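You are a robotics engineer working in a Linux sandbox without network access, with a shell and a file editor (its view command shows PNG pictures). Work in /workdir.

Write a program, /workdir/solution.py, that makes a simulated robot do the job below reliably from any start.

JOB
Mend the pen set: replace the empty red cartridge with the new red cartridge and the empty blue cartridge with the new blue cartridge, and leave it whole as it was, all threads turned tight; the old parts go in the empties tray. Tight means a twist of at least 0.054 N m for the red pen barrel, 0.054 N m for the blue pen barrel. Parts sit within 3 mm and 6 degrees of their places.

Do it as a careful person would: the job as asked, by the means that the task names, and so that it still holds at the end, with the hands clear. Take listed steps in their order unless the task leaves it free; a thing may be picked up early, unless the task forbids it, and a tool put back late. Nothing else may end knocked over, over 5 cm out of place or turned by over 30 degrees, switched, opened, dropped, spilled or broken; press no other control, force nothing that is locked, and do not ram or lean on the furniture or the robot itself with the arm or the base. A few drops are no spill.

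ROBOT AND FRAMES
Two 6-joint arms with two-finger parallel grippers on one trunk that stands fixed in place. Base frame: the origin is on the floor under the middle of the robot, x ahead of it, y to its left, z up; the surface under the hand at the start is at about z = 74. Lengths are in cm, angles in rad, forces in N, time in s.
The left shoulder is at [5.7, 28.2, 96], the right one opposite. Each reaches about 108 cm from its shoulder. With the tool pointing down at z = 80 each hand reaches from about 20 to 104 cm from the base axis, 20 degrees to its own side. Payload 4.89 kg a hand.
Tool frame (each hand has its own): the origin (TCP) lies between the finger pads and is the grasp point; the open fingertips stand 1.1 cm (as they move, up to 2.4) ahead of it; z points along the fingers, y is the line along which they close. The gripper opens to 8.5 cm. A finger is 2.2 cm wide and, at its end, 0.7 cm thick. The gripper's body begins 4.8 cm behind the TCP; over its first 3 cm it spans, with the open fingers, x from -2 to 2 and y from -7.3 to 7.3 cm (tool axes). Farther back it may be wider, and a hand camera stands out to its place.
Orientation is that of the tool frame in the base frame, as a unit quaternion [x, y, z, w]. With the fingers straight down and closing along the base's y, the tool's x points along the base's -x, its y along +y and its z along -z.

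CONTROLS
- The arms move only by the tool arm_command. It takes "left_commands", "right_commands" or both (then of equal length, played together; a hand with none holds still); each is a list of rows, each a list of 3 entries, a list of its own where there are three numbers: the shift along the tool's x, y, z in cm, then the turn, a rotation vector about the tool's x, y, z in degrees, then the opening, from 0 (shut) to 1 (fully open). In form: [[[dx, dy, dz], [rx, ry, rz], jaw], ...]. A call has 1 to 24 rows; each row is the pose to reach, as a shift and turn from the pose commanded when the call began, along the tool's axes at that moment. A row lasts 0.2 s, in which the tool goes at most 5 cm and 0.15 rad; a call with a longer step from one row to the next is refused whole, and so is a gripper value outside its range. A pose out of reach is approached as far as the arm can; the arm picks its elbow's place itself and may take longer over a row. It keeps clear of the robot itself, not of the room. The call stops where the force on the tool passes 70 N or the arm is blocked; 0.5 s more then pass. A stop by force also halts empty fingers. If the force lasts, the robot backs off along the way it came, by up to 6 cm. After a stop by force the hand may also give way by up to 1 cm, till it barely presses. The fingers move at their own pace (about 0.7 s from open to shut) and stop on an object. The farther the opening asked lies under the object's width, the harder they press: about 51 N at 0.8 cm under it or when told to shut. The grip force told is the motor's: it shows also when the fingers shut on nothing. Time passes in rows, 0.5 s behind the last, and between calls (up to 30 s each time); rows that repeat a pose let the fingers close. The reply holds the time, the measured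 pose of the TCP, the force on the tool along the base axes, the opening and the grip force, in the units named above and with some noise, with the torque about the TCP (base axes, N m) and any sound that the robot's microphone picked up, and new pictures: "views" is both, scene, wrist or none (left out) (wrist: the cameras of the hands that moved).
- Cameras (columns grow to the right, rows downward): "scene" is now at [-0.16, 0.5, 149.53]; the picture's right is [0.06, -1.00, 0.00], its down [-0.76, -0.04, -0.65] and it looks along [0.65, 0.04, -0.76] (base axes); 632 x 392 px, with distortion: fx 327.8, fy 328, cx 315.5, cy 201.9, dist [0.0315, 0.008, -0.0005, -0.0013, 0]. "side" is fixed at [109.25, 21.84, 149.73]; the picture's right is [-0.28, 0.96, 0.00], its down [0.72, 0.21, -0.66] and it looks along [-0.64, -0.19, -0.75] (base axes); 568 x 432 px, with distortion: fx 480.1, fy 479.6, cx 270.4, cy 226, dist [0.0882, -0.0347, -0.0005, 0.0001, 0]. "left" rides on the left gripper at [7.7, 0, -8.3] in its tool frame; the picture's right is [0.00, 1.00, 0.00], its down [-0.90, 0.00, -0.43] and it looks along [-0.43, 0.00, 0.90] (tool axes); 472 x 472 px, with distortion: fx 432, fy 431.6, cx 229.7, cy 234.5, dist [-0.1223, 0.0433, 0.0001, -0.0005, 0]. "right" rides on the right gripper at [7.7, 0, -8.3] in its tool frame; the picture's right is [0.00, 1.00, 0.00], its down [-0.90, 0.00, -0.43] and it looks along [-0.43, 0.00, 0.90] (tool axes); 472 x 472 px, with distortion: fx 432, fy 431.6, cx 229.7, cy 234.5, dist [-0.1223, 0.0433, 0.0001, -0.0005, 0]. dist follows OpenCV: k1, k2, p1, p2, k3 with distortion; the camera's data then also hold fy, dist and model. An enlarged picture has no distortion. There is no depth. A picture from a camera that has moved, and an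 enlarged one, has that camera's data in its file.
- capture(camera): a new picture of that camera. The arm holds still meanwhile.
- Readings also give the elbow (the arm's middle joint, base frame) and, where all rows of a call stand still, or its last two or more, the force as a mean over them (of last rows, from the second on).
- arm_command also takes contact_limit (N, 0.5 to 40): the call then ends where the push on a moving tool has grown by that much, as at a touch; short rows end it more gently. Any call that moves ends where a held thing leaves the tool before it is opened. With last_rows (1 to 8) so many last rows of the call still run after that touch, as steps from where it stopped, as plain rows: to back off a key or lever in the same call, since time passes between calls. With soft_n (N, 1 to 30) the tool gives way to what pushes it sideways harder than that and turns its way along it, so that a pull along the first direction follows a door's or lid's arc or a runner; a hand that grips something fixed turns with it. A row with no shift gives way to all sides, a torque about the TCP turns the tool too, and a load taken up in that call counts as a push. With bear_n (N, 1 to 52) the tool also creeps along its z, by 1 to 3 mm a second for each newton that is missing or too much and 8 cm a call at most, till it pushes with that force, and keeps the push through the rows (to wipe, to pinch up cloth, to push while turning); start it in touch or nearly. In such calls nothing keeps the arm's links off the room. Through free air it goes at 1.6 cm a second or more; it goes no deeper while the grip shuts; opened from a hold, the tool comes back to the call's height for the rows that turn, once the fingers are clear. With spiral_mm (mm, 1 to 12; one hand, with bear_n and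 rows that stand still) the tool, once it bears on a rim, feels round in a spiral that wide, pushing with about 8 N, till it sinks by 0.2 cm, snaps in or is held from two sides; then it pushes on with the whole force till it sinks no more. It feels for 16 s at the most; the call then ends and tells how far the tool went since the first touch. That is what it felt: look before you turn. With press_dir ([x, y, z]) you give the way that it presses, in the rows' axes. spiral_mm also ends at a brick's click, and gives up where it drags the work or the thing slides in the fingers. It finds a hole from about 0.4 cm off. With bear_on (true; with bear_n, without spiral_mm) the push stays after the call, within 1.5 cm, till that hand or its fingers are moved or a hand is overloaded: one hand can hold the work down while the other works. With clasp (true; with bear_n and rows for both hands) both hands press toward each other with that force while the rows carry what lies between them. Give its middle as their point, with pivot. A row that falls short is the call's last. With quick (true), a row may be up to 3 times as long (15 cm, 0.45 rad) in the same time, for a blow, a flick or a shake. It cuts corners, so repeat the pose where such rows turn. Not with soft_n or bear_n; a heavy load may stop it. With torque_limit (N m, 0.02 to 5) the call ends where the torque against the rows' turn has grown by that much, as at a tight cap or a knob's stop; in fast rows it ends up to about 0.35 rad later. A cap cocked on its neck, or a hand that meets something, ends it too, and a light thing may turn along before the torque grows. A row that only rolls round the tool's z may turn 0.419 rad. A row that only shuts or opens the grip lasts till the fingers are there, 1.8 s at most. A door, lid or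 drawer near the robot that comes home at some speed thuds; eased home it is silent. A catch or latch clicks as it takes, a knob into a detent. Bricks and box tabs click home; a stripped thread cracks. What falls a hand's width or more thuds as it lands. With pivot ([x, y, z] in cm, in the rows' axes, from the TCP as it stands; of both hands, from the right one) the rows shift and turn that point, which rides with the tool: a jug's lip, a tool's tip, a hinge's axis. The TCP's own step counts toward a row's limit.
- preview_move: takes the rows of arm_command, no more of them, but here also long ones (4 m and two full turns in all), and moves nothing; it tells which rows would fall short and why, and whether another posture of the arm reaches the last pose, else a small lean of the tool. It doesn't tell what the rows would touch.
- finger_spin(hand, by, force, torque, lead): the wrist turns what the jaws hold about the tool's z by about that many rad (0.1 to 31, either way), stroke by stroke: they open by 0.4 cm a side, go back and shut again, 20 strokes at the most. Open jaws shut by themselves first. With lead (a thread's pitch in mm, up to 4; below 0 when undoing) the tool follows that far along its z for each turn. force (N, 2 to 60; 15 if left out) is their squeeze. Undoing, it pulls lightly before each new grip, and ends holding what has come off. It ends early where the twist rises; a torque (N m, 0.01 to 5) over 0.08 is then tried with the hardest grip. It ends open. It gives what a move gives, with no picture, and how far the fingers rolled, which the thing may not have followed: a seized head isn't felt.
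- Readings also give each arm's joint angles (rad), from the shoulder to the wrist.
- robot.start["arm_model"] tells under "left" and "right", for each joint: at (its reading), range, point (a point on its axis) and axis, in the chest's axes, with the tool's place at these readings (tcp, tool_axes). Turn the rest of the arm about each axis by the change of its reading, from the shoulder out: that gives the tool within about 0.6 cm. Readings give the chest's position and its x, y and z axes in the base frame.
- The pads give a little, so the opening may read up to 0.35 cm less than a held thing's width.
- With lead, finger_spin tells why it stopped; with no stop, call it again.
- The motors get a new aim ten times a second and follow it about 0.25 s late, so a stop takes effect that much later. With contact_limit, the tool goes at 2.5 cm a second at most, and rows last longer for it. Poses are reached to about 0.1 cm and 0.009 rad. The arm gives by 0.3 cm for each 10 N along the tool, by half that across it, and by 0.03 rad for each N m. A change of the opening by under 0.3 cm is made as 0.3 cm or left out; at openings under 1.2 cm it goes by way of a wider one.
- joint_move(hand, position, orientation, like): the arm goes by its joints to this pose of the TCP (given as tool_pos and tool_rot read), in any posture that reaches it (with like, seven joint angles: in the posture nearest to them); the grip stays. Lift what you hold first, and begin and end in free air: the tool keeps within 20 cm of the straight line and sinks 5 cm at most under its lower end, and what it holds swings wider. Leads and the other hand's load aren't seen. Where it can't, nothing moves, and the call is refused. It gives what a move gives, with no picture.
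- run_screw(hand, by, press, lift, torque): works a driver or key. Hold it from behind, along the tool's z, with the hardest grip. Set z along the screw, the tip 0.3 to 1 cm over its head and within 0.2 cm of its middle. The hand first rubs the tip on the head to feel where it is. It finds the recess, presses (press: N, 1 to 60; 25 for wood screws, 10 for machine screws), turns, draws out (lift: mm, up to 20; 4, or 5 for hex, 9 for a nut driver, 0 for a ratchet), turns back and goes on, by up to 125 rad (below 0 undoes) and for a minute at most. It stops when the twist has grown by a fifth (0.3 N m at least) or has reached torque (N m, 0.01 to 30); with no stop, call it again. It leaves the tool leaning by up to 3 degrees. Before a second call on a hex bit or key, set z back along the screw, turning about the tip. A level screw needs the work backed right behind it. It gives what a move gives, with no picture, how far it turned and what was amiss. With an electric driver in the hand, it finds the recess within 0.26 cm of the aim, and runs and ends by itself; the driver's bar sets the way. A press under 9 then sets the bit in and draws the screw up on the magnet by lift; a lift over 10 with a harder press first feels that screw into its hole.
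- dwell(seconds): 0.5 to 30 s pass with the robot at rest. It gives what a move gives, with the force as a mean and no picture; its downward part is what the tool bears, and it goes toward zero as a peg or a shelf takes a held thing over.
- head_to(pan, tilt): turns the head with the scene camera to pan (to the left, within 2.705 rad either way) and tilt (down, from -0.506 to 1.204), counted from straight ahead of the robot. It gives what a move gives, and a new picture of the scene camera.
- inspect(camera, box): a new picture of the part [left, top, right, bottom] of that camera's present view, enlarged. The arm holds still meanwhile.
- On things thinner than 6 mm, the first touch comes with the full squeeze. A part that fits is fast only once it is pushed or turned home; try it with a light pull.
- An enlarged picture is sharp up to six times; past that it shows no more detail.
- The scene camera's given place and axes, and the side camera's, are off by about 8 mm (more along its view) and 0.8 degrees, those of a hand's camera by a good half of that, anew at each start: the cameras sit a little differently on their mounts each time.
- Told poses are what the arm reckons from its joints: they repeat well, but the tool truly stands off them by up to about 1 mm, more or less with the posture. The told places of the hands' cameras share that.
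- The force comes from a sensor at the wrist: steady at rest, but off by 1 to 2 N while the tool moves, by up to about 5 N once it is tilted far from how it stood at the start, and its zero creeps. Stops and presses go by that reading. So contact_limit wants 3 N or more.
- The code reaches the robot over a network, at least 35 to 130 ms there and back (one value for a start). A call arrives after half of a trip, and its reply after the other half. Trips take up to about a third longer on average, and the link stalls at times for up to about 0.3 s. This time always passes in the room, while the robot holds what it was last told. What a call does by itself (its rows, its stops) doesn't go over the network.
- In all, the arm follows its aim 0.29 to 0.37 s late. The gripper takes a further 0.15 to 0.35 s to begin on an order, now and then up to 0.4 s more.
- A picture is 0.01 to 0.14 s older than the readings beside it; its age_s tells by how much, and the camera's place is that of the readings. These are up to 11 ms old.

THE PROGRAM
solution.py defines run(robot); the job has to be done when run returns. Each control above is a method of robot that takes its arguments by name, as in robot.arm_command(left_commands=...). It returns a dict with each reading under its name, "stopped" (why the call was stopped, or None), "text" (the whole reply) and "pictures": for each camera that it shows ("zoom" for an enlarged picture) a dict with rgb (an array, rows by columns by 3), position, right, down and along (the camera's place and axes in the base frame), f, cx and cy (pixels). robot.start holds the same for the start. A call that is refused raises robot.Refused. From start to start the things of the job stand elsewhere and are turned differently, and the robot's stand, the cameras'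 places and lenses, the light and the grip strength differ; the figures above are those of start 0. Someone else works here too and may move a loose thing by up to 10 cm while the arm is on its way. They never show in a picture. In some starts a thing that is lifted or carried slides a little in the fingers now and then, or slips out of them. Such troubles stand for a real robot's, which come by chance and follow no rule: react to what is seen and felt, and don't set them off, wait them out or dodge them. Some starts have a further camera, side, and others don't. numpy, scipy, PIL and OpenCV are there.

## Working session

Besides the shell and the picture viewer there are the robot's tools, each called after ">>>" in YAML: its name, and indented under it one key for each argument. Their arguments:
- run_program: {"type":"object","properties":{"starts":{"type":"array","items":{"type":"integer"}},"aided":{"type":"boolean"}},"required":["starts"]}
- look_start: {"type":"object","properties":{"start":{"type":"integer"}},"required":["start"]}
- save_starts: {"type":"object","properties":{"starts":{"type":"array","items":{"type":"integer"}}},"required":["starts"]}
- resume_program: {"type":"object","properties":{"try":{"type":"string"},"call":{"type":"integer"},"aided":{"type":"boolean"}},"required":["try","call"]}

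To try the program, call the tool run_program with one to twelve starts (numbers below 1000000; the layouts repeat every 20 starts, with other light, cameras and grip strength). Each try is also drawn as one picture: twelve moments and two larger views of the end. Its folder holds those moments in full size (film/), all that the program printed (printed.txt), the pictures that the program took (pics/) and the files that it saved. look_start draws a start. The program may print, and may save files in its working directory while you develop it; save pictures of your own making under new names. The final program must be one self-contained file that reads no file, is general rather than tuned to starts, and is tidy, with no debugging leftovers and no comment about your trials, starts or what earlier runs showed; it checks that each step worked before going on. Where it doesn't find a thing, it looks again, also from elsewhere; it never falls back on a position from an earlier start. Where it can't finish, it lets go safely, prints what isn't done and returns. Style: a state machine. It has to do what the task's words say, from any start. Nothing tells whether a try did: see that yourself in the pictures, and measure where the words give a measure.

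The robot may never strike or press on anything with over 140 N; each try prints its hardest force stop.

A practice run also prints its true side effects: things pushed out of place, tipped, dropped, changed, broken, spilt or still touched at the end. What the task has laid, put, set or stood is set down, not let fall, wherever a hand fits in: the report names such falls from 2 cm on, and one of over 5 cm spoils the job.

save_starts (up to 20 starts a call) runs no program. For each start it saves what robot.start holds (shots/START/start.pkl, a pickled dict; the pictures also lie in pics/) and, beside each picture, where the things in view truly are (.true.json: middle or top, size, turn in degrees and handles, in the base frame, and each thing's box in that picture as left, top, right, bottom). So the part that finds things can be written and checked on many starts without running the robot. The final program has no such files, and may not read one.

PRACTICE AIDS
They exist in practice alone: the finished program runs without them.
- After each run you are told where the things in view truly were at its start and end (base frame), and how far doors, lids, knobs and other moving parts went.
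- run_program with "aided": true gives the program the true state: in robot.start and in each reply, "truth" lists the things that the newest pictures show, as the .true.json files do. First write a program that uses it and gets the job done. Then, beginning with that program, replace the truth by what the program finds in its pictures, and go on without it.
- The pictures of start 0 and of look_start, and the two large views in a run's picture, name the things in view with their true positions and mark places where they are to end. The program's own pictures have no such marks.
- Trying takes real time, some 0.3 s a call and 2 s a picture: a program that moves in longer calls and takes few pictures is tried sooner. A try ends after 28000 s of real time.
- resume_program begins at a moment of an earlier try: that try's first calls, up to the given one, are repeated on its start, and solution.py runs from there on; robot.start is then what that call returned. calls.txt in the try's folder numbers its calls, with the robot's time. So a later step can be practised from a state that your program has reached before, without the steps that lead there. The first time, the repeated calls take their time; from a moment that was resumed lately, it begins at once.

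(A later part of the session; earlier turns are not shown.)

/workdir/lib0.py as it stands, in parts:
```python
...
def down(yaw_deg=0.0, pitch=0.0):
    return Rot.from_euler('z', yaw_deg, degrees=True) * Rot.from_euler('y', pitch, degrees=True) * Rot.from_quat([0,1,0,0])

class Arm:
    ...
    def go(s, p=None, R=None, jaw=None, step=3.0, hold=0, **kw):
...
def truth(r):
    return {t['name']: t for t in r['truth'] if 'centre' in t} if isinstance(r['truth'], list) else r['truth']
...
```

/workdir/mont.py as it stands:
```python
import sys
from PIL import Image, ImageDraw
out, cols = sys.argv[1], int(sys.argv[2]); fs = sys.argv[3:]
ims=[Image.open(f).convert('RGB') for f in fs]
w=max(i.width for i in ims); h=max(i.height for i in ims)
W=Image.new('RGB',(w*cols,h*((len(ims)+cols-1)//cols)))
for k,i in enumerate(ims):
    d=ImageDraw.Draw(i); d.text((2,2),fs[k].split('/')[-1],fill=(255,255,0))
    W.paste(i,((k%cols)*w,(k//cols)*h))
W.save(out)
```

View /workdir/v/a.png

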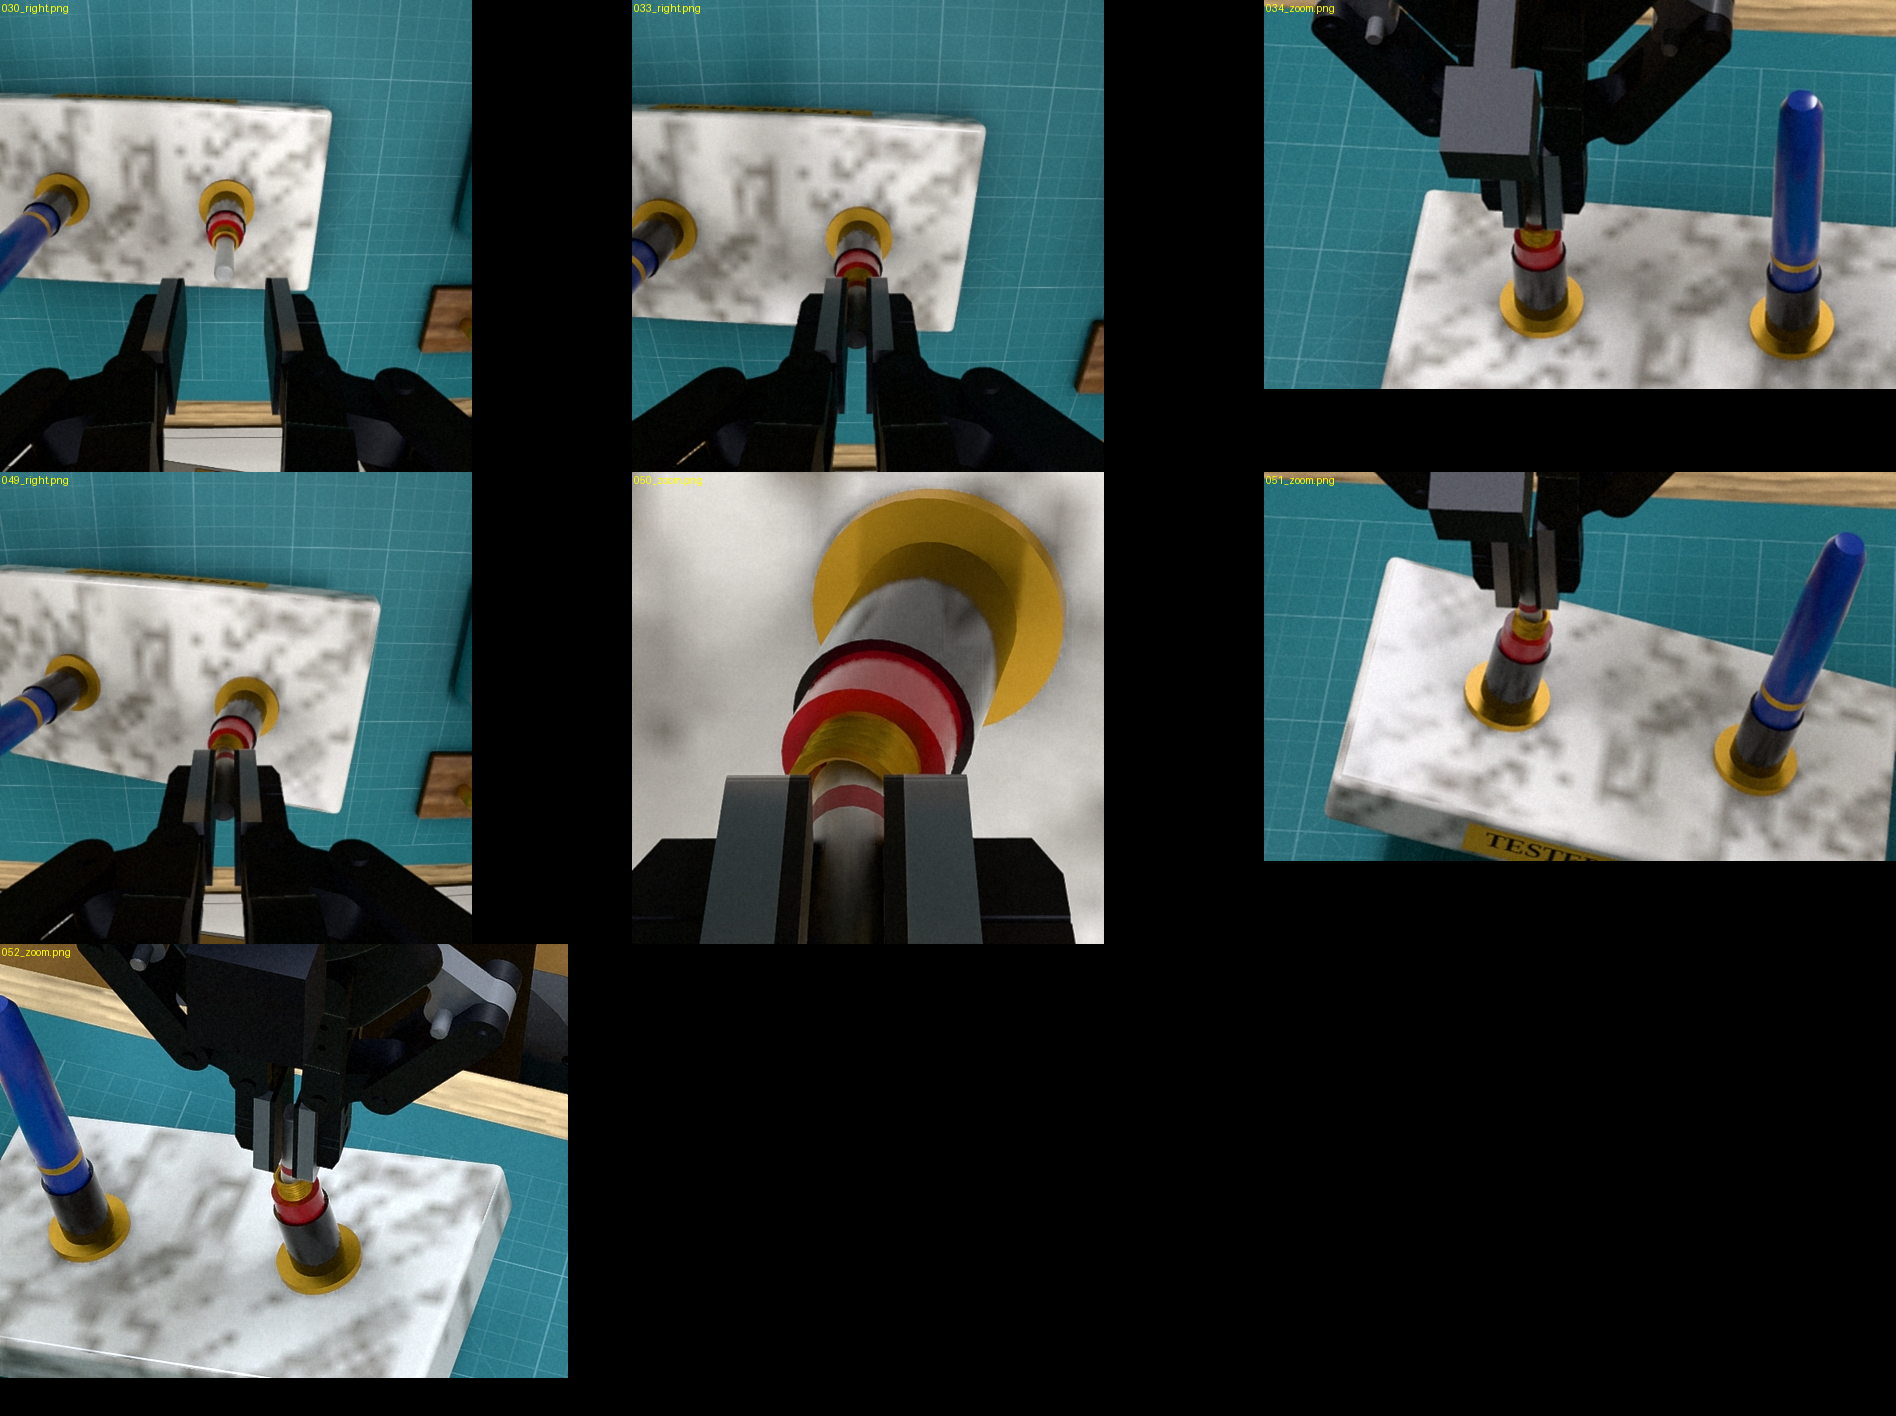

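```bash
cd /workdir; cat lib0.py > solution.py; cat >> solution.py <<'E'
def run(robot):
    T = truth(robot.start); D=[]
    L = Arm(robot,'left'); R = Arm(robot,'right')
    def snap(A, tag):
        r = robot.capture(camera=A.h)
        D.append(dict(tag=tag, hand=A.h, pic=r['pictures'][A.h], pos=r[A.h+'_tool_pos'], rot=r[A.h+'_tool_rot'], w=r[A.h+'_grip_width'], q=r[A.h+'_joint angles']))
    S = np.array(T['pen stand']['centre'][:2]); P=np.array(T['red pen barrel']['centre'][:2])
    for A,O,park in ((L,R,[45,-40,105]),(R,L,[45,40,105])):
        O.go(park, down(0), step=4)
        A.go([*S,100], down(0), step=4, hold=1); snap(A,'stand')
        for yaw in (-120,-60,0,60,120):
            A.go([*S,93], down(yaw), hold=1); snap(A,'stand')
        for yaw,pitch in ((0,-25),(0,20),(90,-25),(-90,-25)):
            Rr = down(yaw,pitch); A.go(np.array([*S,77])-Rr.apply([0,0,18]), Rr, hold=1); snap(A,'stand')
        A.go([*S,100], down(0))
        names = ['barrel rest','empties tray'] if A is L else ['cartridge holder']
        for n in names:
            c = T[n]['centre'][:2]
            A.go([*c,100], down(0), step=4)
            for z,yaw in ((92,0),(86,0),(91,80),(91,-80)):
                A.go([*c,z], down(yaw), hold=1); snap(A,n)
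            A.go([*c,100], down(0), step=4)
        for j in (1.0,0.3,0.0):
            A.go(jaw=j, hold=4); snap(A,'jaw')
        A.go(jaw=1.0)
    pickle.dump(dict(D=D,T=T), open('data.pkl','wb'))
E
```

```text
(no output)
```

>>> run_program:
  starts: [0,1,9]
  aided: true

```text
start 0: the program crashed; ended at 5 s after 3 calls; force stops 0; side effects: none; picture: runs/007_start0/film.png
truly, at the start (base frame, cm): pen stand middle [60.7, 5.0, 77.3], turned -93.0 degrees; red nib section middle [60.9, 9.2, 79.3], turned -93.0 degrees; red cartridge middle [61.3, -17.0, 77.1], turned -91.0 degrees; red pen barrel middle [60.9, 9.2, 84.2], turned -93.0 degrees; blue nib section middle [60.5, 0.8, 79.3], turned -93.0 degrees; blue cartridge middle [65.8, -9.1, 77.1], turned -91.0 degrees; blue pen barrel middle [60.5, 0.8, 84.2], turned -93.0 degrees; empties tray top [59.6, 27.5, 75.2], turned -91.0 degrees; black cartridge middle [61.4, -13.0, 77.1], turned -91.0 degrees; green cartridge middle [61.4, -9.0, 77.1], turned -91.0 degrees; cartridge holder middle [63.6, -13.0, 75.6], turned -91.0 degrees; empties tray middle [59.6, 27.5, 76.0], turned -91.0 degrees; teal work mat middle [62.8, 7.5, 74.4], turned -91.0 degrees; barrel rest middle [69.6, 27.4, 76.2], turned -91.0 degrees; tester pen leaflet middle [89.7, 8.3, 87.3], turned -89.0 degrees
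truly, at the end (base frame, cm): pen stand middle [60.7, 5.0, 77.3], turned -93.0 degrees; red nib section middle [60.9, 9.2, 79.3], turned -93.0 degrees; red cartridge middle [61.3, -17.0, 77.1], turned -91.0 degrees; red pen barrel middle [60.9, 9.2, 84.2], turned -93.0 degrees; blue nib section middle [60.5, 0.8, 79.3], turned -93.0 degrees; blue cartridge middle [65.8, -9.1, 77.1], turned -91.0 degrees; blue pen barrel middle [60.5, 0.8, 84.2], turned -93.0 degrees; empties tray top [59.6, 27.5, 75.2], turned -91.0 degrees; teal work mat middle [62.8, 7.5, 74.4], turned -91.0 degrees; green cartridge middle [61.4, -9.0, 77.1], turned -91.0 degrees; black cartridge middle [61.4, -13.0, 77.1], turned -91.0 degrees; cartridge holder middle [63.6, -13.0, 75.6], turned -91.0 degrees; empties tray middle [59.6, 27.5, 76.0], turned -91.0 degrees; tester pen leaflet middle [89.7, 8.3, 87.3], turned -89.0 degrees; mounting board middle [65.0, -63.0, 90.1], turned -90.0 degrees; barrel rest middle [69.6, 27.4, 76.2], turned -91.0 degrees
Traceback (most recent call last):
  File "solution.py", line 53, in run
    A.go([*S,100], down(0), step=4, hold=1); snap(A,'stand')
                                             ~~~~^^^^^^^^^^^
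  File "solution.py", line 49, in snap
    D.append(dict(tag=tag, hand=A.h, pic=r['pictures'][A.h], pos=r[A.h+'_tool_pos'], rot=r[A.h+'_tool_rot'], w=r[A.h+'_grip_width'], q=r[A.h+'_joint angles']))
                                                                 ~^^^^^^^^^^^^^^^^^
KeyError: 'left_tool_pos'

start 1: the program crashed; ended at 4 s after 3 calls; force stops 0; side effects: none; picture: runs/007_start1/film.png
truly, at the start (base frame, cm): pen stand middle [61.3, -2.6, 77.3], turned -99.0 degrees; red nib section middle [61.9, 1.6, 79.3], turned -99.0 degrees; red cartridge middle [62.4, -26.3, 77.1], turned -90.0 degrees; red pen barrel middle [61.9, 1.6, 84.2], turned -99.0 degrees; blue nib section middle [60.6, -6.7, 79.3], turned -99.0 degrees; blue cartridge middle [66.8, -18.2, 77.1], turned -90.0 degrees; blue pen barrel middle [60.6, -6.7, 84.2], turned -99.0 degrees; empties tray top [60.1, 18.2, 75.2], turned -90.0 degrees; black cartridge middle [62.4, -22.3, 77.1], turned -90.0 degrees; green cartridge middle [62.4, -18.3, 77.1], turned -90.0 degrees; cartridge holder middle [64.6, -22.2, 75.6], turned -90.0 degrees; empties tray middle [60.1, 18.2, 76.0], turned -90.0 degrees; barrel rest middle [70.1, 18.3, 76.2], turned -90.0 degrees; tester pen leaflet middle [89.2, 0.3, 87.3], turned -91.0 degrees; teal work mat middle [63.6, -1.7, 74.4], turned -90.0 degrees
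truly, at the end (base frame, cm): pen stand middle [61.3, -2.6, 77.3], turned -99.0 degrees; red nib section middle [61.9, 1.6, 79.3], turned -99.0 degrees; red cartridge middle [62.4, -26.3, 77.1], turned -90.0 degrees; red pen barrel middle [61.9, 1.6, 84.2], turned -99.0 degrees; blue nib section middle [60.6, -6.7, 79.3], turned -99.0 degrees; blue cartridge middle [66.8, -18.2, 77.1], turned -90.0 degrees; blue pen barrel middle [60.6, -6.7, 84.2], turned -99.0 degrees; empties tray top [60.1, 18.2, 75.2], turned -90.0 degrees; teal work mat middle [63.6, -1.7, 74.4], turned -90.0 degrees; green cartridge middle [62.4, -18.3, 77.1], turned -90.0 degrees; black cartridge middle [62.4, -22.3, 77.1], turned -90.0 degrees; cartridge holder middle [64.6, -22.2, 75.6], turned -90.0 degrees; empties tray middle [60.1, 18.2, 76.0], turned -90.0 degrees; tester pen leaflet middle [89.2, 0.3, 87.3], turned -91.0 degrees; barrel rest middle [70.1, 18.3, 76.2], turned -90.0 degrees; mounting board middle [65.0, -73.0, 90.1], turned -90.0 degrees
Traceback (most recent call last):
  File "solution.py", line 53, in run
    A.go([*S,100], down(0), step=4, hold=1); snap(A,'stand')
                                             ~~~~^^^^^^^^^^^
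  File "solution.py", line 49, in snap
    D.append(dict(tag=tag, hand=A.h, pic=r['pictures'][A.h], pos=r[A.h+'_tool_pos'], rot=r[A.h+'_tool_rot'], w=r[A.h+'_grip_width'], q=r[A.h+'_joint angles']))
                                                                 ~^^^^^^^^^^^^^^^^^
KeyError: 'left_tool_pos'

start 9: the program crashed; ended at 4 s after 3 calls; force stops 0; side effects: none; picture: runs/007_start9/film.png
truly, at the start (base frame, cm): pen stand middle [70.4, -3.1, 77.3], turned -144.0 degrees; red nib section middle [73.8, -0.6, 79.3], turned -144.0 degrees; red cartridge middle [70.5, -24.5, 77.1], turned -92.0 degrees; red pen barrel middle [73.8, -0.6, 84.2], turned -144.0 degrees; blue nib section middle [67.0, -5.6, 79.3], turned -144.0 degrees; blue cartridge middle [75.2, -16.6, 77.1], turned -92.0 degrees; blue pen barrel middle [67.0, -5.6, 84.2], turned -144.0 degrees; empties tray top [69.4, 20.1, 75.2], turned -92.0 degrees; empties tray middle [69.4, 20.1, 76.0], turned -92.0 degrees; black cartridge middle [70.7, -20.5, 77.1], turned -92.0 degrees; green cartridge middle [70.8, -16.5, 77.1], turned -92.0 degrees; barrel rest middle [79.4, 19.8, 76.2], turned -92.0 degrees; teal work mat middle [72.4, 0.0, 74.4], turned -92.0 degrees; cartridge holder middle [72.9, -20.5, 75.6], turned -92.0 degrees
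truly, at the end (base frame, cm): pen stand middle [70.4, -3.1, 77.3], turned -144.0 degrees; red nib section middle [73.8, -0.6, 79.3], turned -144.0 degrees; red cartridge middle [70.5, -24.5, 77.1], turned -92.0 degrees; red pen barrel middle [73.8, -0.6, 84.2], turned -144.0 degrees; blue nib section middle [67.0, -5.6, 79.3], turned -144.0 degrees; blue cartridge middle [75.2, -16.6, 77.1], turned -92.0 degrees; blue pen barrel middle [67.0, -5.6, 84.2], turned -144.0 degrees; empties tray top [69.4, 20.1, 75.2], turned -92.0 degrees; teal work mat middle [72.4, 0.0, 74.4], turned -92.0 degrees; green cartridge middle [70.8, -16.5, 77.1], turned -92.0 degrees; black cartridge middle [70.7, -20.5, 77.1], turned -92.0 degrees; cartridge holder middle [72.9, -20.5, 75.6], turned -92.0 degrees; empties tray middle [69.4, 20.1, 76.0], turned -92.0 degrees; barrel rest middle [79.4, 19.8, 76.2], turned -92.0 degrees; tester pen leaflet middle [100.2, 13.7, 87.3], turned -91.0 degrees; mounting board middle [75.0, -68.0, 90.1], turned -90.0 degrees
Traceback (most recent call last):
  File "solution.py", line 53, in run
    A.go([*S,100], down(0), step=4, hold=1); snap(A,'stand')
                                             ~~~~^^^^^^^^^^^
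  File "solution.py", line 49, in snap
    D.append(dict(tag=tag, hand=A.h, pic=r['pictures'][A.h], pos=r[A.h+'_tool_pos'], rot=r[A.h+'_tool_rot'], w=r[A.h+'_grip_width'], q=r[A.h+'_joint angles']))
                                                                 ~^^^^^^^^^^^^^^^^^
KeyError: 'left_tool_pos'
```

```bash
cd /workdir; ls runs runs/007*
```

```text
runs:
002_start0
003_start0
004_start0
005_start0
006_start0
007_start0
007_start1
007_start9

runs/007_start0:
calls.txt
film
film.png
pics
printed.txt
solution.py

runs/007_start1:
calls.txt
film
film.png
pics
printed.txt
solution.py

runs/007_start9:
calls.txt
film
film.png
pics
printed.txt
solution.py
```

```bash
cd /workdir; sed -i "s/r = robot.capture(camera=A.h)/pic = robot.capture(camera=A.h)['pictures'][A.h]; r = A.last/; s/pic=r\['pictures'\]\[A.h\]/pic=pic/" solution.py
```

```text
(no output)
```

>>> run_program:
  starts: [0,1,9]
  aided: true

```text
start 0: the program ran to its end; ended at 140 s after 88 calls; force stops 0; side effects: none; picture: runs/008_start0/film.png
truly, at the start (base frame, cm): pen stand middle [60.7, 5.0, 77.3], turned -93.0 degrees; red nib section middle [60.9, 9.2, 79.3], turned -93.0 degrees; red cartridge middle [61.3, -17.0, 77.1], turned -91.0 degrees; red pen barrel middle [60.9, 9.2, 84.2], turned -93.0 degrees; blue nib section middle [60.5, 0.8, 79.3], turned -93.0 degrees; blue cartridge middle [65.8, -9.1, 77.1], turned -91.0 degrees; blue pen barrel middle [60.5, 0.8, 84.2], turned -93.0 degrees; empties tray top [59.6, 27.5, 75.2], turned -91.0 degrees; black cartridge middle [61.4, -13.0, 77.1], turned -91.0 degrees; green cartridge middle [61.4, -9.0, 77.1], turned -91.0 degrees; cartridge holder middle [63.6, -13.0, 75.6], turned -91.0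 degrees; empties tray middle [59.6, 27.5, 76.0], turned -91.0 degrees; teal work mat middle [62.8, 7.5, 74.4], turned -91.0 degrees; barrel rest middle [69.6, 27.4, 76.2], turned -91.0 degrees; tester pen leaflet middle [89.7, 8.3, 87.3], turned -89.0 degrees
truly, at the end (base frame, cm): pen stand middle [60.7, 5.0, 77.3], turned -93.0 degrees; red nib section middle [60.9, 9.2, 79.3], turned -93.0 degrees; red cartridge middle [61.3, -17.0, 77.1], turned -91.0 degrees; red pen barrel middle [60.9, 9.2, 84.2], turned -93.0 degrees; blue nib section middle [60.5, 0.8, 79.3], turned -93.0 degrees; blue cartridge middle [65.8, -9.1, 77.1], turned -91.0 degrees; blue pen barrel middle [60.5, 0.8, 84.2], turned -93.0 degrees; empties tray top [59.6, 27.5, 75.2], turned -91.0 degrees; black cartridge middle [61.4, -13.0, 77.1], turned -91.0 degrees; green cartridge middle [61.4, -9.0, 77.1], turned -91.0 degrees; cartridge holder middle [63.6, -13.0, 75.6], turned -91.0 degrees; teal work mat middle [62.8, 7.5, 74.4], turned -91.0 degrees; empties tray middle [59.6, 27.5, 76.0], turned -91.0 degrees; tester pen leaflet middle [89.7, 8.3, 87.3], turned -89.0 degrees; barrel rest middle [69.6, 27.4, 76.2], turned -91.0 degrees

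start 1: the program ran to its end; ended at 139 s after 88 calls; force stops 0; side effects: none; picture: runs/008_start1/film.png
truly, at the start (base frame, cm): pen stand middle [61.3, -2.6, 77.3], turned -99.0 degrees; red nib section middle [61.9, 1.6, 79.3], turned -99.0 degrees; red cartridge middle [62.4, -26.3, 77.1], turned -90.0 degrees; red pen barrel middle [61.9, 1.6, 84.2], turned -99.0 degrees; blue nib section middle [60.6, -6.7, 79.3], turned -99.0 degrees; blue cartridge middle [66.8, -18.2, 77.1], turned -90.0 degrees; blue pen barrel middle [60.6, -6.7, 84.2], turned -99.0 degrees; empties tray top [60.1, 18.2, 75.2], turned -90.0 degrees; black cartridge middle [62.4, -22.3, 77.1], turned -90.0 degrees; green cartridge middle [62.4, -18.3, 77.1], turned -90.0 degrees; cartridge holder middle [64.6, -22.2, 75.6], turned -90.0 degrees; empties tray middle [60.1, 18.2, 76.0], turned -90.0 degrees; barrel rest middle [70.1, 18.3, 76.2], turned -90.0 degrees; tester pen leaflet middle [89.2, 0.3, 87.3], turned -91.0 degrees; teal work mat middle [63.6, -1.7, 74.4], turned -90.0 degrees
truly, at the end (base frame, cm): pen stand middle [61.3, -2.6, 77.3], turned -99.0 degrees; red nib section middle [61.9, 1.6, 79.3], turned -99.0 degrees; red cartridge middle [62.4, -26.3, 77.1], turned -90.0 degrees; red pen barrel middle [61.9, 1.6, 84.2], turned -99.0 degrees; blue nib section middle [60.6, -6.7, 79.3], turned -99.0 degrees; blue cartridge middle [66.8, -18.2, 77.1], turned -90.0 degrees; blue pen barrel middle [60.6, -6.7, 84.2], turned -99.0 degrees; empties tray top [60.1, 18.2, 75.2], turned -90.0 degrees; black cartridge middle [62.4, -22.3, 77.1], turned -90.0 degrees; green cartridge middle [62.4, -18.3, 77.1], turned -90.0 degrees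; cartridge holder middle [64.6, -22.2, 75.6], turned -90.0 degrees; teal work mat middle [63.6, -1.7, 74.4], turned -90.0 degrees; tester pen leaflet middle [89.2, 0.3, 87.3], turned -91.0 degrees; empties tray middle [60.1, 18.2, 76.0], turned -90.0 degrees; barrel rest middle [70.1, 18.3, 76.2], turned -90.0 degrees

start 9: the program ran to its end; ended at 146 s after 88 calls; force stops 0; side effects: none; picture: runs/008_start9/film.png
truly, at the start (base frame, cm): pen stand middle [70.4, -3.1, 77.3], turned -144.0 degrees; red nib section middle [73.8, -0.6, 79.3], turned -144.0 degrees; red cartridge middle [70.5, -24.5, 77.1], turned -92.0 degrees; red pen barrel middle [73.8, -0.6, 84.2], turned -144.0 degrees; blue nib section middle [67.0, -5.6, 79.3], turned -144.0 degrees; blue cartridge middle [75.2, -16.6, 77.1], turned -92.0 degrees; blue pen barrel middle [67.0, -5.6, 84.2], turned -144.0 degrees; empties tray top [69.4, 20.1, 75.2], turned -92.0 degrees; empties tray middle [69.4, 20.1, 76.0], turned -92.0 degrees; black cartridge middle [70.7, -20.5, 77.1], turned -92.0 degrees; green cartridge middle [70.8, -16.5, 77.1], turned -92.0 degrees; barrel rest middle [79.4, 19.8, 76.2], turned -92.0 degrees; teal work mat middle [72.4, 0.0, 74.4], turned -92.0 degrees; cartridge holder middle [72.9, -20.5, 75.6], turned -92.0 degrees
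truly, at the end (base frame, cm): pen stand middle [70.4, -3.1, 77.3], turned -144.0 degrees; red nib section middle [73.8, -0.6, 79.3], turned -144.0 degrees; red cartridge middle [70.5, -24.5, 77.1], turned -92.0 degrees; red pen barrel middle [73.8, -0.6, 84.2], turned -144.0 degrees; blue nib section middle [67.0, -5.6, 79.3], turned -144.0 degrees; blue cartridge middle [75.2, -16.6, 77.1], turned -92.0 degrees; blue pen barrel middle [67.0, -5.6, 84.2], turned -144.0 degrees; empties tray top [69.4, 20.1, 75.2], turned -92.0 degrees; black cartridge middle [70.7, -20.5, 77.1], turned -92.0 degrees; green cartridge middle [70.8, -16.5, 77.1], turned -92.0 degrees; cartridge holder middle [72.9, -20.5, 75.6], turned -92.0 degrees; teal work mat middle [72.4, 0.0, 74.4], turned -92.0 degrees; empties tray middle [69.4, 20.1, 76.0], turned -92.0 degrees
```

```bash
cd /workdir; ls runs/008*0
```

```text
calls.txt
data.pkl
film
film.png
pics
printed.txt
solution.py
```

```bash
cd /workdir; P=runs/008_start1/pics; python3 - <<'E'
import pickle, numpy as np
from PIL import Image
d=pickle.load(open('runs/008_start1/data.pkl','rb'))
D=d['D']; print(len(D))
W=Image.new('RGB',(316*7,316*6))
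for k,v in enumerate(D):
    W.paste(Image.fromarray(v['pic']['rgb']).resize((316,316)),((k%7)*316,(k//7)*316))
W.save('v/a.png')
for v in D[:12]: print(v['tag'],v['hand'],v['pos'],v['rot'],v['q'],v['pic']['age_s'])
E
```

```text
38
stand left [61.32, -2.64, 99.99] [0.001, 1.0, 0.0, 0.0] [0.489, 0.531, 0.0, 1.257, 1.787, 1.571, 0.489] 0.019
stand left [61.36, -2.62, 93.03] [0.866, 0.501, 0.0, -0.003] [0.489, 0.583, 0.0, 1.358, 1.936, 1.573, -1.604] 0.045
stand left [61.36, -2.6, 93.02] [0.498, 0.867, 0.001, 0.0] [0.489, 0.581, 0.0, 1.363, 1.944, 1.573, -0.555] 0.027
stand left [61.37, -2.61, 92.97] [0.0, 1.0, 0.001, 0.0] [0.489, 0.583, 0.0, 1.361, 1.943, 1.573, 0.489] 0.042
stand left [61.39, -2.61, 93.0] [-0.499, 0.867, 0.002, -0.001] [0.489, 0.583, 0.0, 1.36, 1.939, 1.571, 1.534] 0.024
stand left [61.39, -2.62, 93.02] [0.866, -0.499, -0.001, 0.002] [0.487, 0.583, 0.0, 1.36, 1.941, 1.567, 2.583] 0.05
stand left [53.75, -2.59, 93.37] [0.0, 0.977, -0.001, 0.215] [0.637, 0.386, 0.0, 1.829, 2.571, 1.822, 0.592] 0.023
stand left [67.53, -2.61, 93.9] [0.0, 0.985, -0.001, -0.173] [0.405, 0.892, 0.0, 0.75, 1.323, 1.435, 0.384] 0.028
stand left [61.36, -10.17, 93.31] [-0.691, 0.691, 0.151, 0.152] [0.684, 0.913, 0.0, 0.757, 1.388, 1.904, 2.302] 0.044
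stand left [61.32, 5.0, 93.33] [0.691, 0.69, -0.151, 0.154] [0.232, 0.405, 0.0, 1.726, 2.243, 1.15, -1.316] 0.042
barrel rest left [70.12, 18.3, 92.0] [0.0, 1.0, 0.0, 0.0] [0.157, 0.529, 0.0, 1.477, 2.005, 1.571, 0.157] 0.037
barrel rest left [70.14, 18.3, 86.0] [0.0, 1.0, 0.0, 0.0] [0.157, 0.597, 0.0, 1.538, 2.135, 1.571, 0.157] 0.028
```

View /workdir/v/a.png

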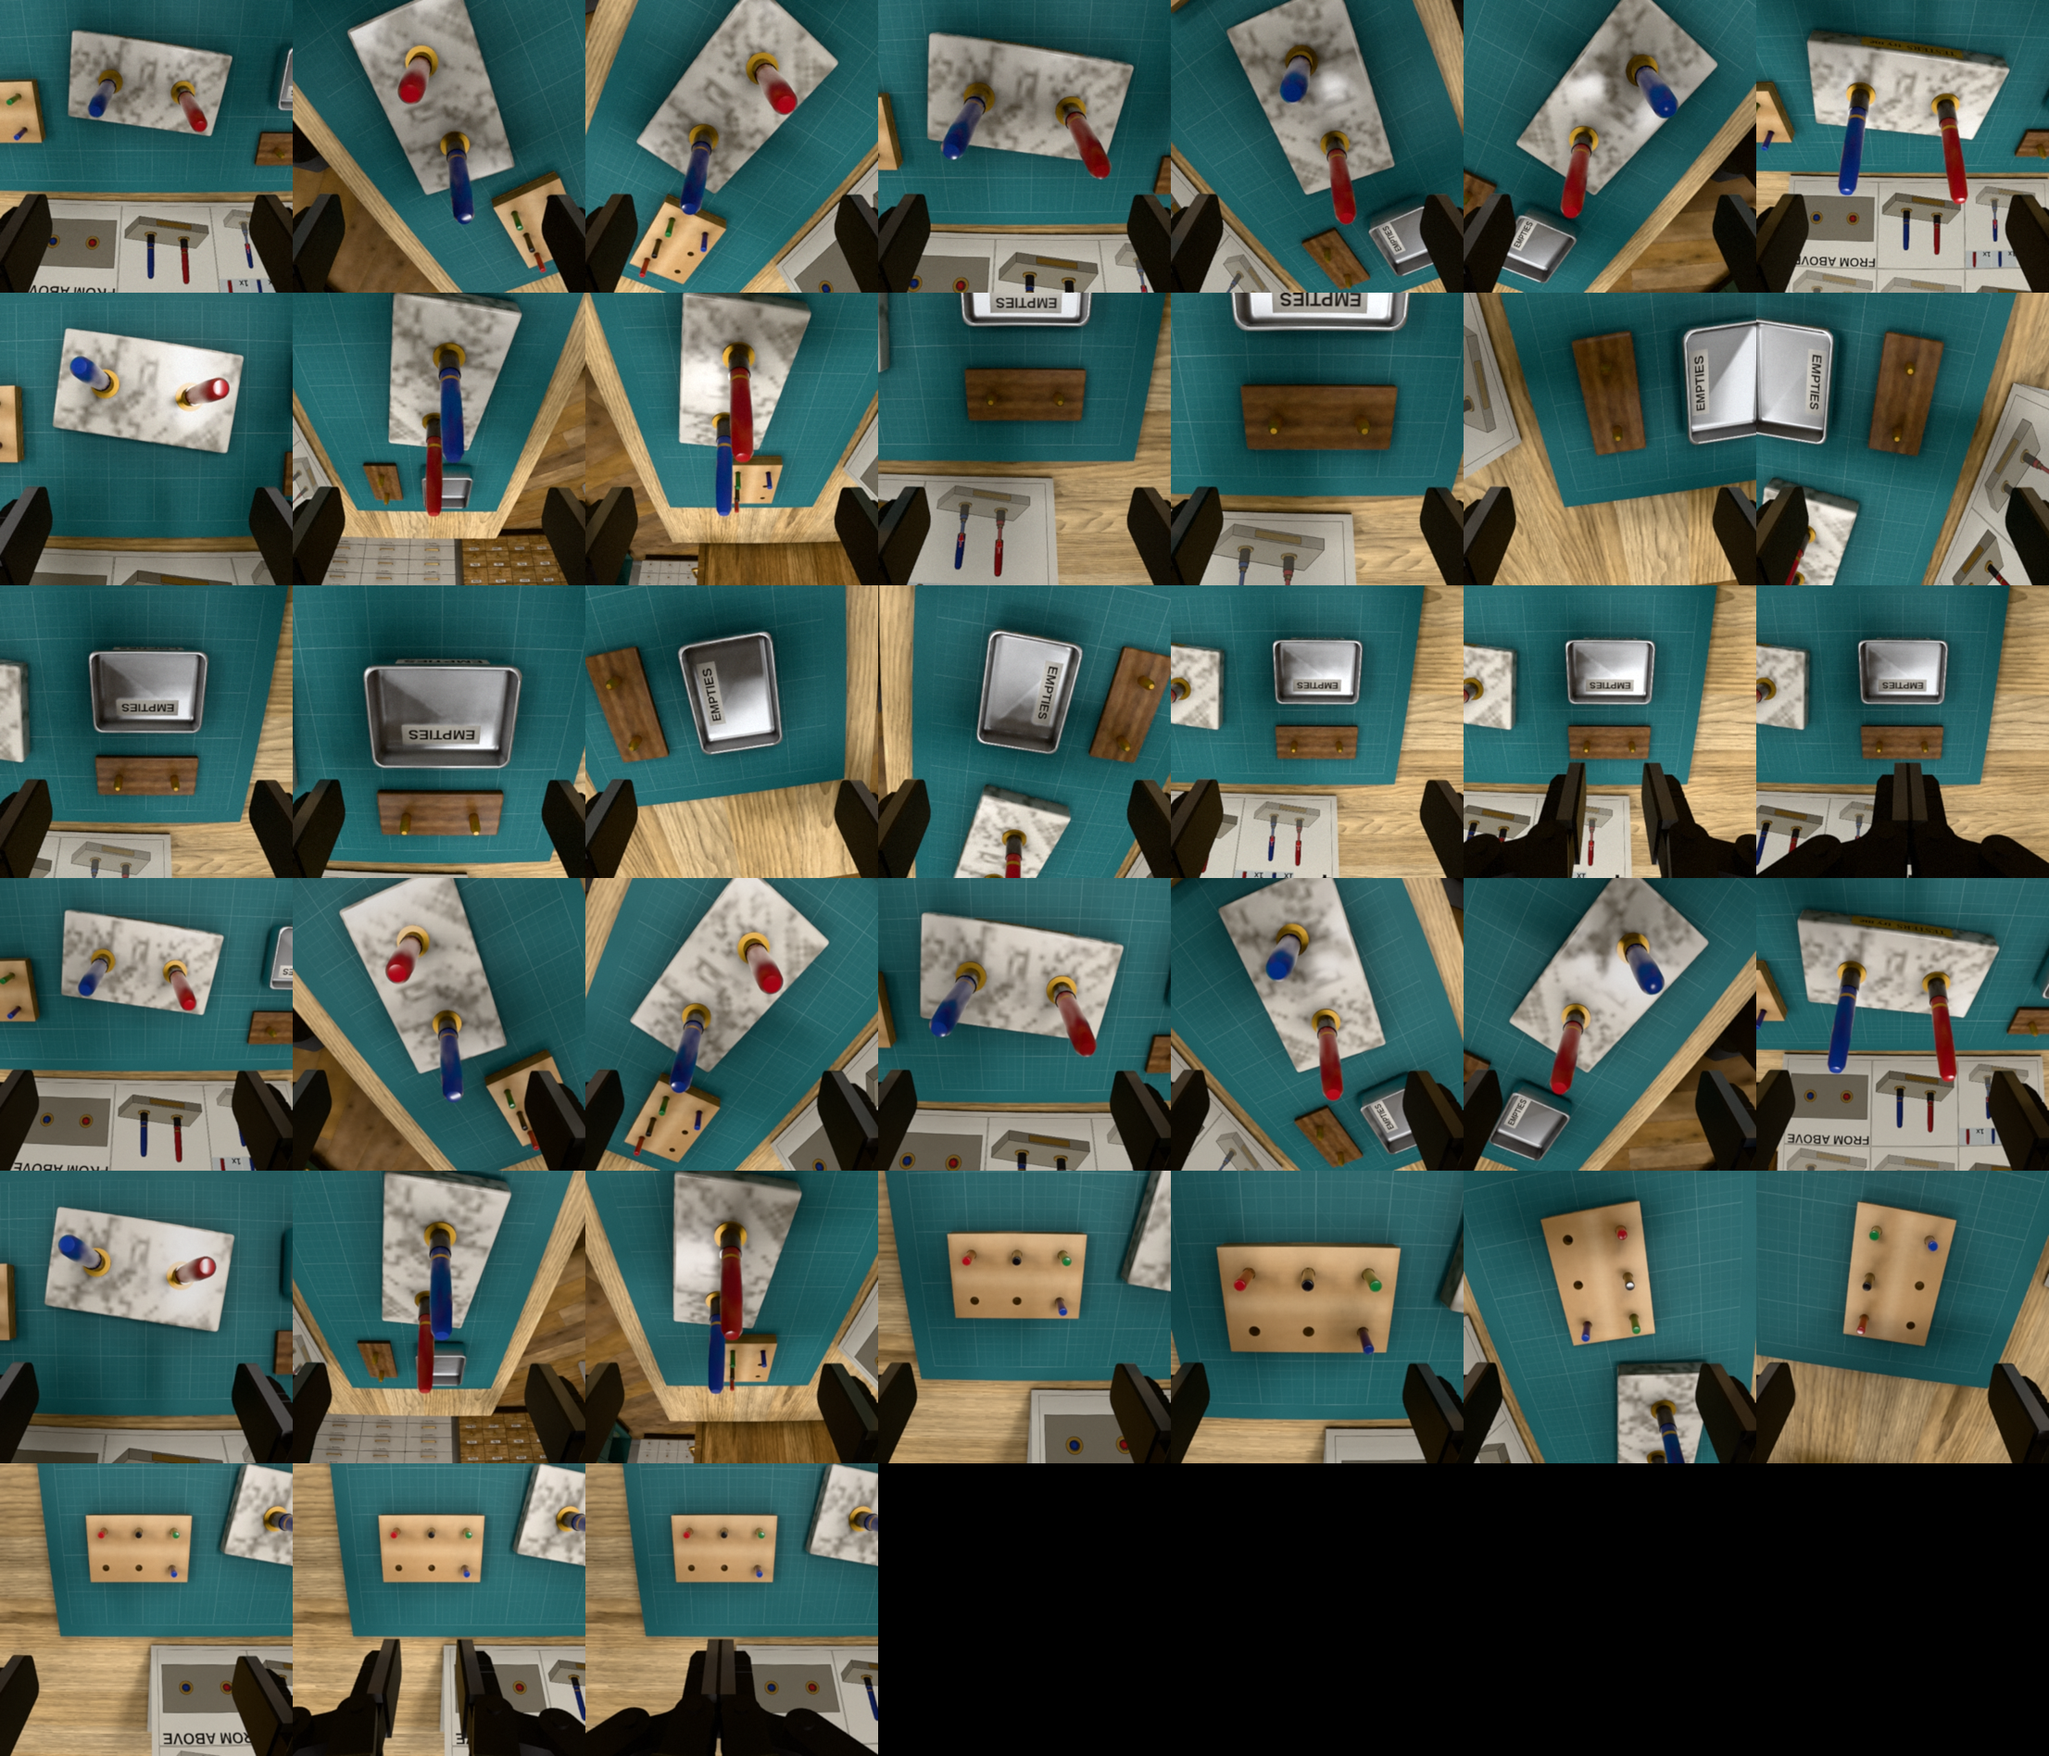

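```bash
cd /workdir
cat > vis0.py <<'E'
import numpy as np, cv2
from scipy.spatial.transform import Rotation as Rot
from scipy.optimize import least_squares
from scipy.ndimage import map_coordinates, gaussian_filter1d
class View:
    def __init__(s, pic, mount=None):
        s.rgb = pic['rgb']; s.img = s.rgb.astype(np.float32)
        s.told_p = np.array(pic['position'], float)
        s.told_R = Rot.from_matrix(np.array([pic['right'], pic['down'], pic['along']], float).T).as_matrix()
        s.K = np.array([[pic['f'],0,pic['cx']],[0,pic.get('fy',pic['f']),pic['cy']],[0,0,1.]])
        s.dist = np.array(pic.get('dist', np.zeros(5)), float)
        s.mount(np.zeros(6) if mount is None else mount)
    def mount(s, m):
        s.p = s.told_p + s.told_R @ m[:3]; s.R = s.told_R @ Rot.from_rotvec(m[3:]).as_matrix()
    def project(s, P):
        P=np.asarray(P,float)
        c = (P - s.p) @ s.R
        x, y = c[...,0]/c[...,2], c[...,1]/c[...,2]
        k1,k2,p1,p2,k3 = s.dist; r2 = np.minimum(x*x+y*y, 2.0); g = 1+k1*r2+k2*r2**2+k3*r2**3
        xd = x*g+2*p1*x*y+p2*(r2+2*x*x); yd = y*g+p1*(r2+2*y*y)+2*p2*x*y
        return np.stack([s.K[0,0]*xd+s.K[0,2], s.K[1,1]*yd+s.K[1,2]], -1)
    def normalised(s, uv):
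        n = cv2.undistortPointsIter(np.asarray(uv,float).reshape(-1,1,2), s.K, s.dist, None, None, (3,30,1e-9)).reshape(-1,2)
        return np.c_[n, np.ones(len(n))]
    def on_plane(s, uv, z):
        d = s.normalised(uv) @ s.R.T
        return s.p + d*((z-s.p[2])/d[:,2])[:,None]
    def sample(s, P):
        uv = s.project(P).astype(np.float32)
        return cv2.remap(s.img, uv[...,0], uv[...,1], cv2.INTER_LINEAR, borderMode=cv2.BORDER_CONSTANT, borderValue=(np.nan,)*3)
    def ortho(s, c, half, z, res):
        hx,hy = (half,half) if np.isscalar(half) else half
        X,Y = np.meshgrid(c[0]-np.arange(-hx,hx+1e-6,res), c[1]-np.arange(-hy,hy+1e-6,res), indexing='ij')
        P = np.stack([X,Y,np.full_like(X,z)],-1)
        return s.sample(P), P
E
cat > cal0.py <<'E'
import pickle,sys
from vis0 import *
from PIL import Image
def gold(c):
    return (0.5*(c[...,0]+c[...,1])-c[...,2])/(c.sum(-1)/3+20)
def flange_edges(v, c, z, r=1.55, win=0.5):
    a = np.linspace(0,2*np.pi,90,endpoint=False); rr=np.arange(r-win-0.2,r+win+0.2,0.02)
    P = np.stack([c[0]+np.outer(np.cos(a),rr), c[1]+np.outer(np.sin(a),rr), np.full((len(a),len(rr)),z)],-1)
    S = v.sample(P); 
    g = 0.5*(S[...,0]+S[...,1])-S[...,2]
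    d = -gaussian_filter1d(g,2.0,axis=1,order=1)
    out=[]
    for i in range(len(a)):
        if np.isnan(S[i]).any(): continue
        k = 10+np.argmax(d[i,10:-10]); 
        ins, o = S[i,k-8:k-4].mean(0), S[i,k+5:k+10].mean(0)
        if gold(ins)<0.4 or abs(gold(o))>0.3 or ins[1]<0.55*ins[0] or o[0]>1.3*o[1] or o.mean()<50: continue
        den = d[i,k-1]-2*d[i,k]+d[i,k+1]; f = 0.5*(d[i,k-1]-d[i,k+1])/den if den<0 else 0
        rad = rr[k]+np.clip(f,-1,1)*0.02
        out.append([c[0]+rad*np.cos(a[i]), c[1]+rad*np.sin(a[i]), z])
    return v.normalised(v.project(np.array(out))) if len(out)>5 else np.zeros((0,3))
def gap(v, n, c, z0, z1, r):
    d = n@v.R.T; s = d[:,:2]/d[:,2:]; o = v.p[:2]-c[:2]
    h = np.clip(-(s@o)/np.maximum((s*s).sum(1),1e-9), z0-v.p[2], z1-v.p[2])
    return np.linalg.norm(o+s*h[:,None],axis=1)-r
if __name__=='__main__':
  for st in (0,1,9):
    d=pickle.load(open(f'runs/008_start{st}/data.pkl','rb')); T=d['T']
    for hand in ('left','right'):
      for use in (range(10), [0,1,3,5], [0,1,3,5,6,7], [1,3,5]):
        DD=[x for x in d['D'] if x['hand']==hand and x['tag']=='stand']
        V=[View(DD[i]['pic']) for i in use]
        x=np.r_[np.zeros(6), T['red pen barrel']['centre'][:2], T['blue pen barrel']['centre'][:2], 77.0, 1.55, 0.2]
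        for it,win in enumerate((0.7,0.3,0.15)):
            E=[]
            for v in V:
                v.mount(x[:6])
                for j in (0,1): E.append((v,j,flange_edges(v,x[6+2*j:8+2*j],x[10],x[11],win)))
            def res(x):
                for v in V: v.mount(x[:6])
                return np.concatenate([gap(v,n,x[6+2*j:8+2*j],x[10]-x[12],x[10],x[11]) for v,j,n in E]+[x[:3]*0.01, x[3:6]*0.5, [(x[12]-0.2)*0.1]])
            s=least_squares(res,x,loss='soft_l1' if it==0 else 'cauchy',f_scale=0.02,x_scale='jac'); x=s.x
        tru=np.r_[T['red pen barrel']['centre'][:2], T['blue pen barrel']['centre'][:2]]
        print(st,hand,len(V),'t',x[:3].round(3),'w',np.degrees(x[3:6]).round(2),'err',(x[6:10]-tru).round(3),'z,r,h',x[10:].round(3),'sep %.3f'%np.linalg.norm(x[6:8]-x[8:10]),'mad %.4f'%np.median(abs(s.fun)),len(s.fun))
E
time python3 cal0.py
```

```text
0 left 10 t [0.41  0.288 0.106] w [-0.25  0.28 -0.45] err [0.032 0.077 0.058 0.015] z,r,h [77.383  1.39   0.224] sep 8.470 mad 0.0134 1123
0 left 4 t [-4.32   4.771 -6.084] w [ -0.15  17.03 -35.24] err [-2.76  -0.673  2.641  0.848] z,r,h [84.886  1.383  0.339] sep 8.505 mad 0.0103 521
0 left 6 t [0.494 0.262 0.177] w [-0.3  -0.09  0.47] err [ 0.113  0.056 -0.014  0.021] z,r,h [77.382  1.39   0.189] sep 8.452 mad 0.0115 720
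0 left 3 t [-0.012  1.208 -1.186] w [-0.  0.  0.] err [-0.257 -4.294  0.141  4.099] z,r,h [8.818e+01 1.000e-03 2.000e-01] sep 0.007 mad 0.0000 7
0 right 10 t [ 0.564  0.197 -0.936] w [ 0.23 -1.23  1.68] err [ 0.042  0.024 -0.246  0.083] z,r,h [77.227  1.378  0.213] sep 8.369 mad 0.0120 1065
0 right 4 t [ 2.334 -6.667 13.775] w [-0.08 -6.89 14.4 ] err [ 1.042 -0.119 -1.248  0.307] z,r,h [60.956  1.381  0.276] sep 8.415 mad 0.0073 459
0 right 6 t [ 0.517  0.12  -1.068] w [ 0.02 -1.07  1.37] err [ 0.024  0.041 -0.208  0.071] z,r,h [77.256  1.383  0.199] sep 8.394 mad 0.0107 627
0 right 3 t [ 0.012 -1.487  0.176] w [-0.  0.  0.] err [-0.255 -4.149  0.145  4.254] z,r,h [1.04774e+02 5.00000e-03 2.00000e-01] sep 0.003 mad 0.0000 7
1 left 10 t [-0.414  0.202  0.638] w [-0.08  0.13 -0.86] err [-0.102  0.094  0.031  0.024] z,r,h [77.45   1.385  0.22 ] sep 8.450 mad 0.0120 1127
1 left 4 t [-0.062  0.561 -0.24 ] w [-0.13 -1.1   1.79] err [ 0.12   0.07  -0.178  0.047] z,r,h [78.384  1.385  0.273] sep 8.475 mad 0.0089 533
1 left 6 t [-0.347  0.195  0.59 ] w [-0.11 -0.13 -0.26] err [-0.052  0.089 -0.017  0.022] z,r,h [77.475  1.388  0.227] sep 8.462 mad 0.0106 722
1 left 3 t [-0.007 -1.863 -0.513] w [ 0.05  0.03 -0.02] err [-0.528 -4.186  0.759  4.136] z,r,h [9.7097e+01 2.5000e-02 9.6000e-02] sep 0.026 mad 0.0004 7
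1 right 10 t [0.389 0.211 0.519] w [ 0.09  0.07 -0.71] err [-0.01   0.115  0.092  0.085] z,r,h [77.399  1.381  0.229] sep 8.416 mad 0.0101 1072
1 right 4 t [ 0.521  0.957 -1.031] w [ 0.09 -0.41  0.37] err [0.073 0.098 0.008 0.093] z,r,h [79.15   1.379  0.262] sep 8.416 mad 0.0075 461
1 right 6 t [0.456 0.217 0.484] w [ 0.08 -0.17 -0.19] err [0.027 0.11  0.048 0.082] z,r,h [77.417  1.385  0.228] sep 8.425 mad 0.0090 662
1 right 3 t [ 0.012  0.528 -1.214] w [-0. -0. -0.] err [-0.533 -4.054  0.757  4.251] z,r,h [86.557  0.     0.2  ] sep 0.011 mad 0.0000 7
9 left 10 t [-0.208  0.086  0.168] w [-0.2   0.33  0.2 ] err [-0.08  -0.035 -0.044  0.103] z,r,h [77.351  1.373  0.205] sep 8.330 mad 0.0094 1243
9 left 4 t [-0.127 -1.446  3.073] w [-0.38  0.04  0.89] err [-0.023 -0.063 -0.094  0.132] z,r,h [73.985  1.378  0.267] sep 8.385 mad 0.0061 543
9 left 6 t [-0.216  0.069  0.099] w [-0.26  0.38  0.04] err [-0.08  -0.018 -0.039  0.091] z,r,h [77.373  1.376  0.202] sep 8.343 mad 0.0074 781
9 left 3 t [-0. -0. -0.] w [ 0. -0. -0.] err [-3.405 -2.422  3.242  2.468] z,r,h [8.1052e+01 3.1000e-02 2.0000e-01] sep 0.189 mad 0.0000 7
9 right 10 t [-0.01  -0.06   0.742] w [ 0.53 -0.33  0.45] err [0.042 0.062 0.004 0.256] z,r,h [77.187  1.38   0.202] sep 8.359 mad 0.0091 1105
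9 right 4 t [-0.071  0.409 -0.35 ] w [ 0.55 -0.08 -0.28] err [0.026 0.119 0.004 0.187] z,r,h [78.197  1.393  0.213] sep 8.418 mad 0.0055 482
9 right 6 t [ 0.117 -0.009  0.632] w [ 0.61 -0.74  1.27] err [ 0.084  0.015 -0.063  0.298] z,r,h [77.176  1.388  0.209] sep 8.396 mad 0.0074 695
9 right 3 t [0.188 4.223 7.188] w [ 1.76 -3.77 -1.22] err [-2.935 -2.084  3.103  2.38 ] z,r,h [9.3882e+01 1.7000e-01 1.5000e-02] sep 0.932 mad 0.0123 146
real	0m6.645s
user	0m9.853s
sys	0m0.220s
```

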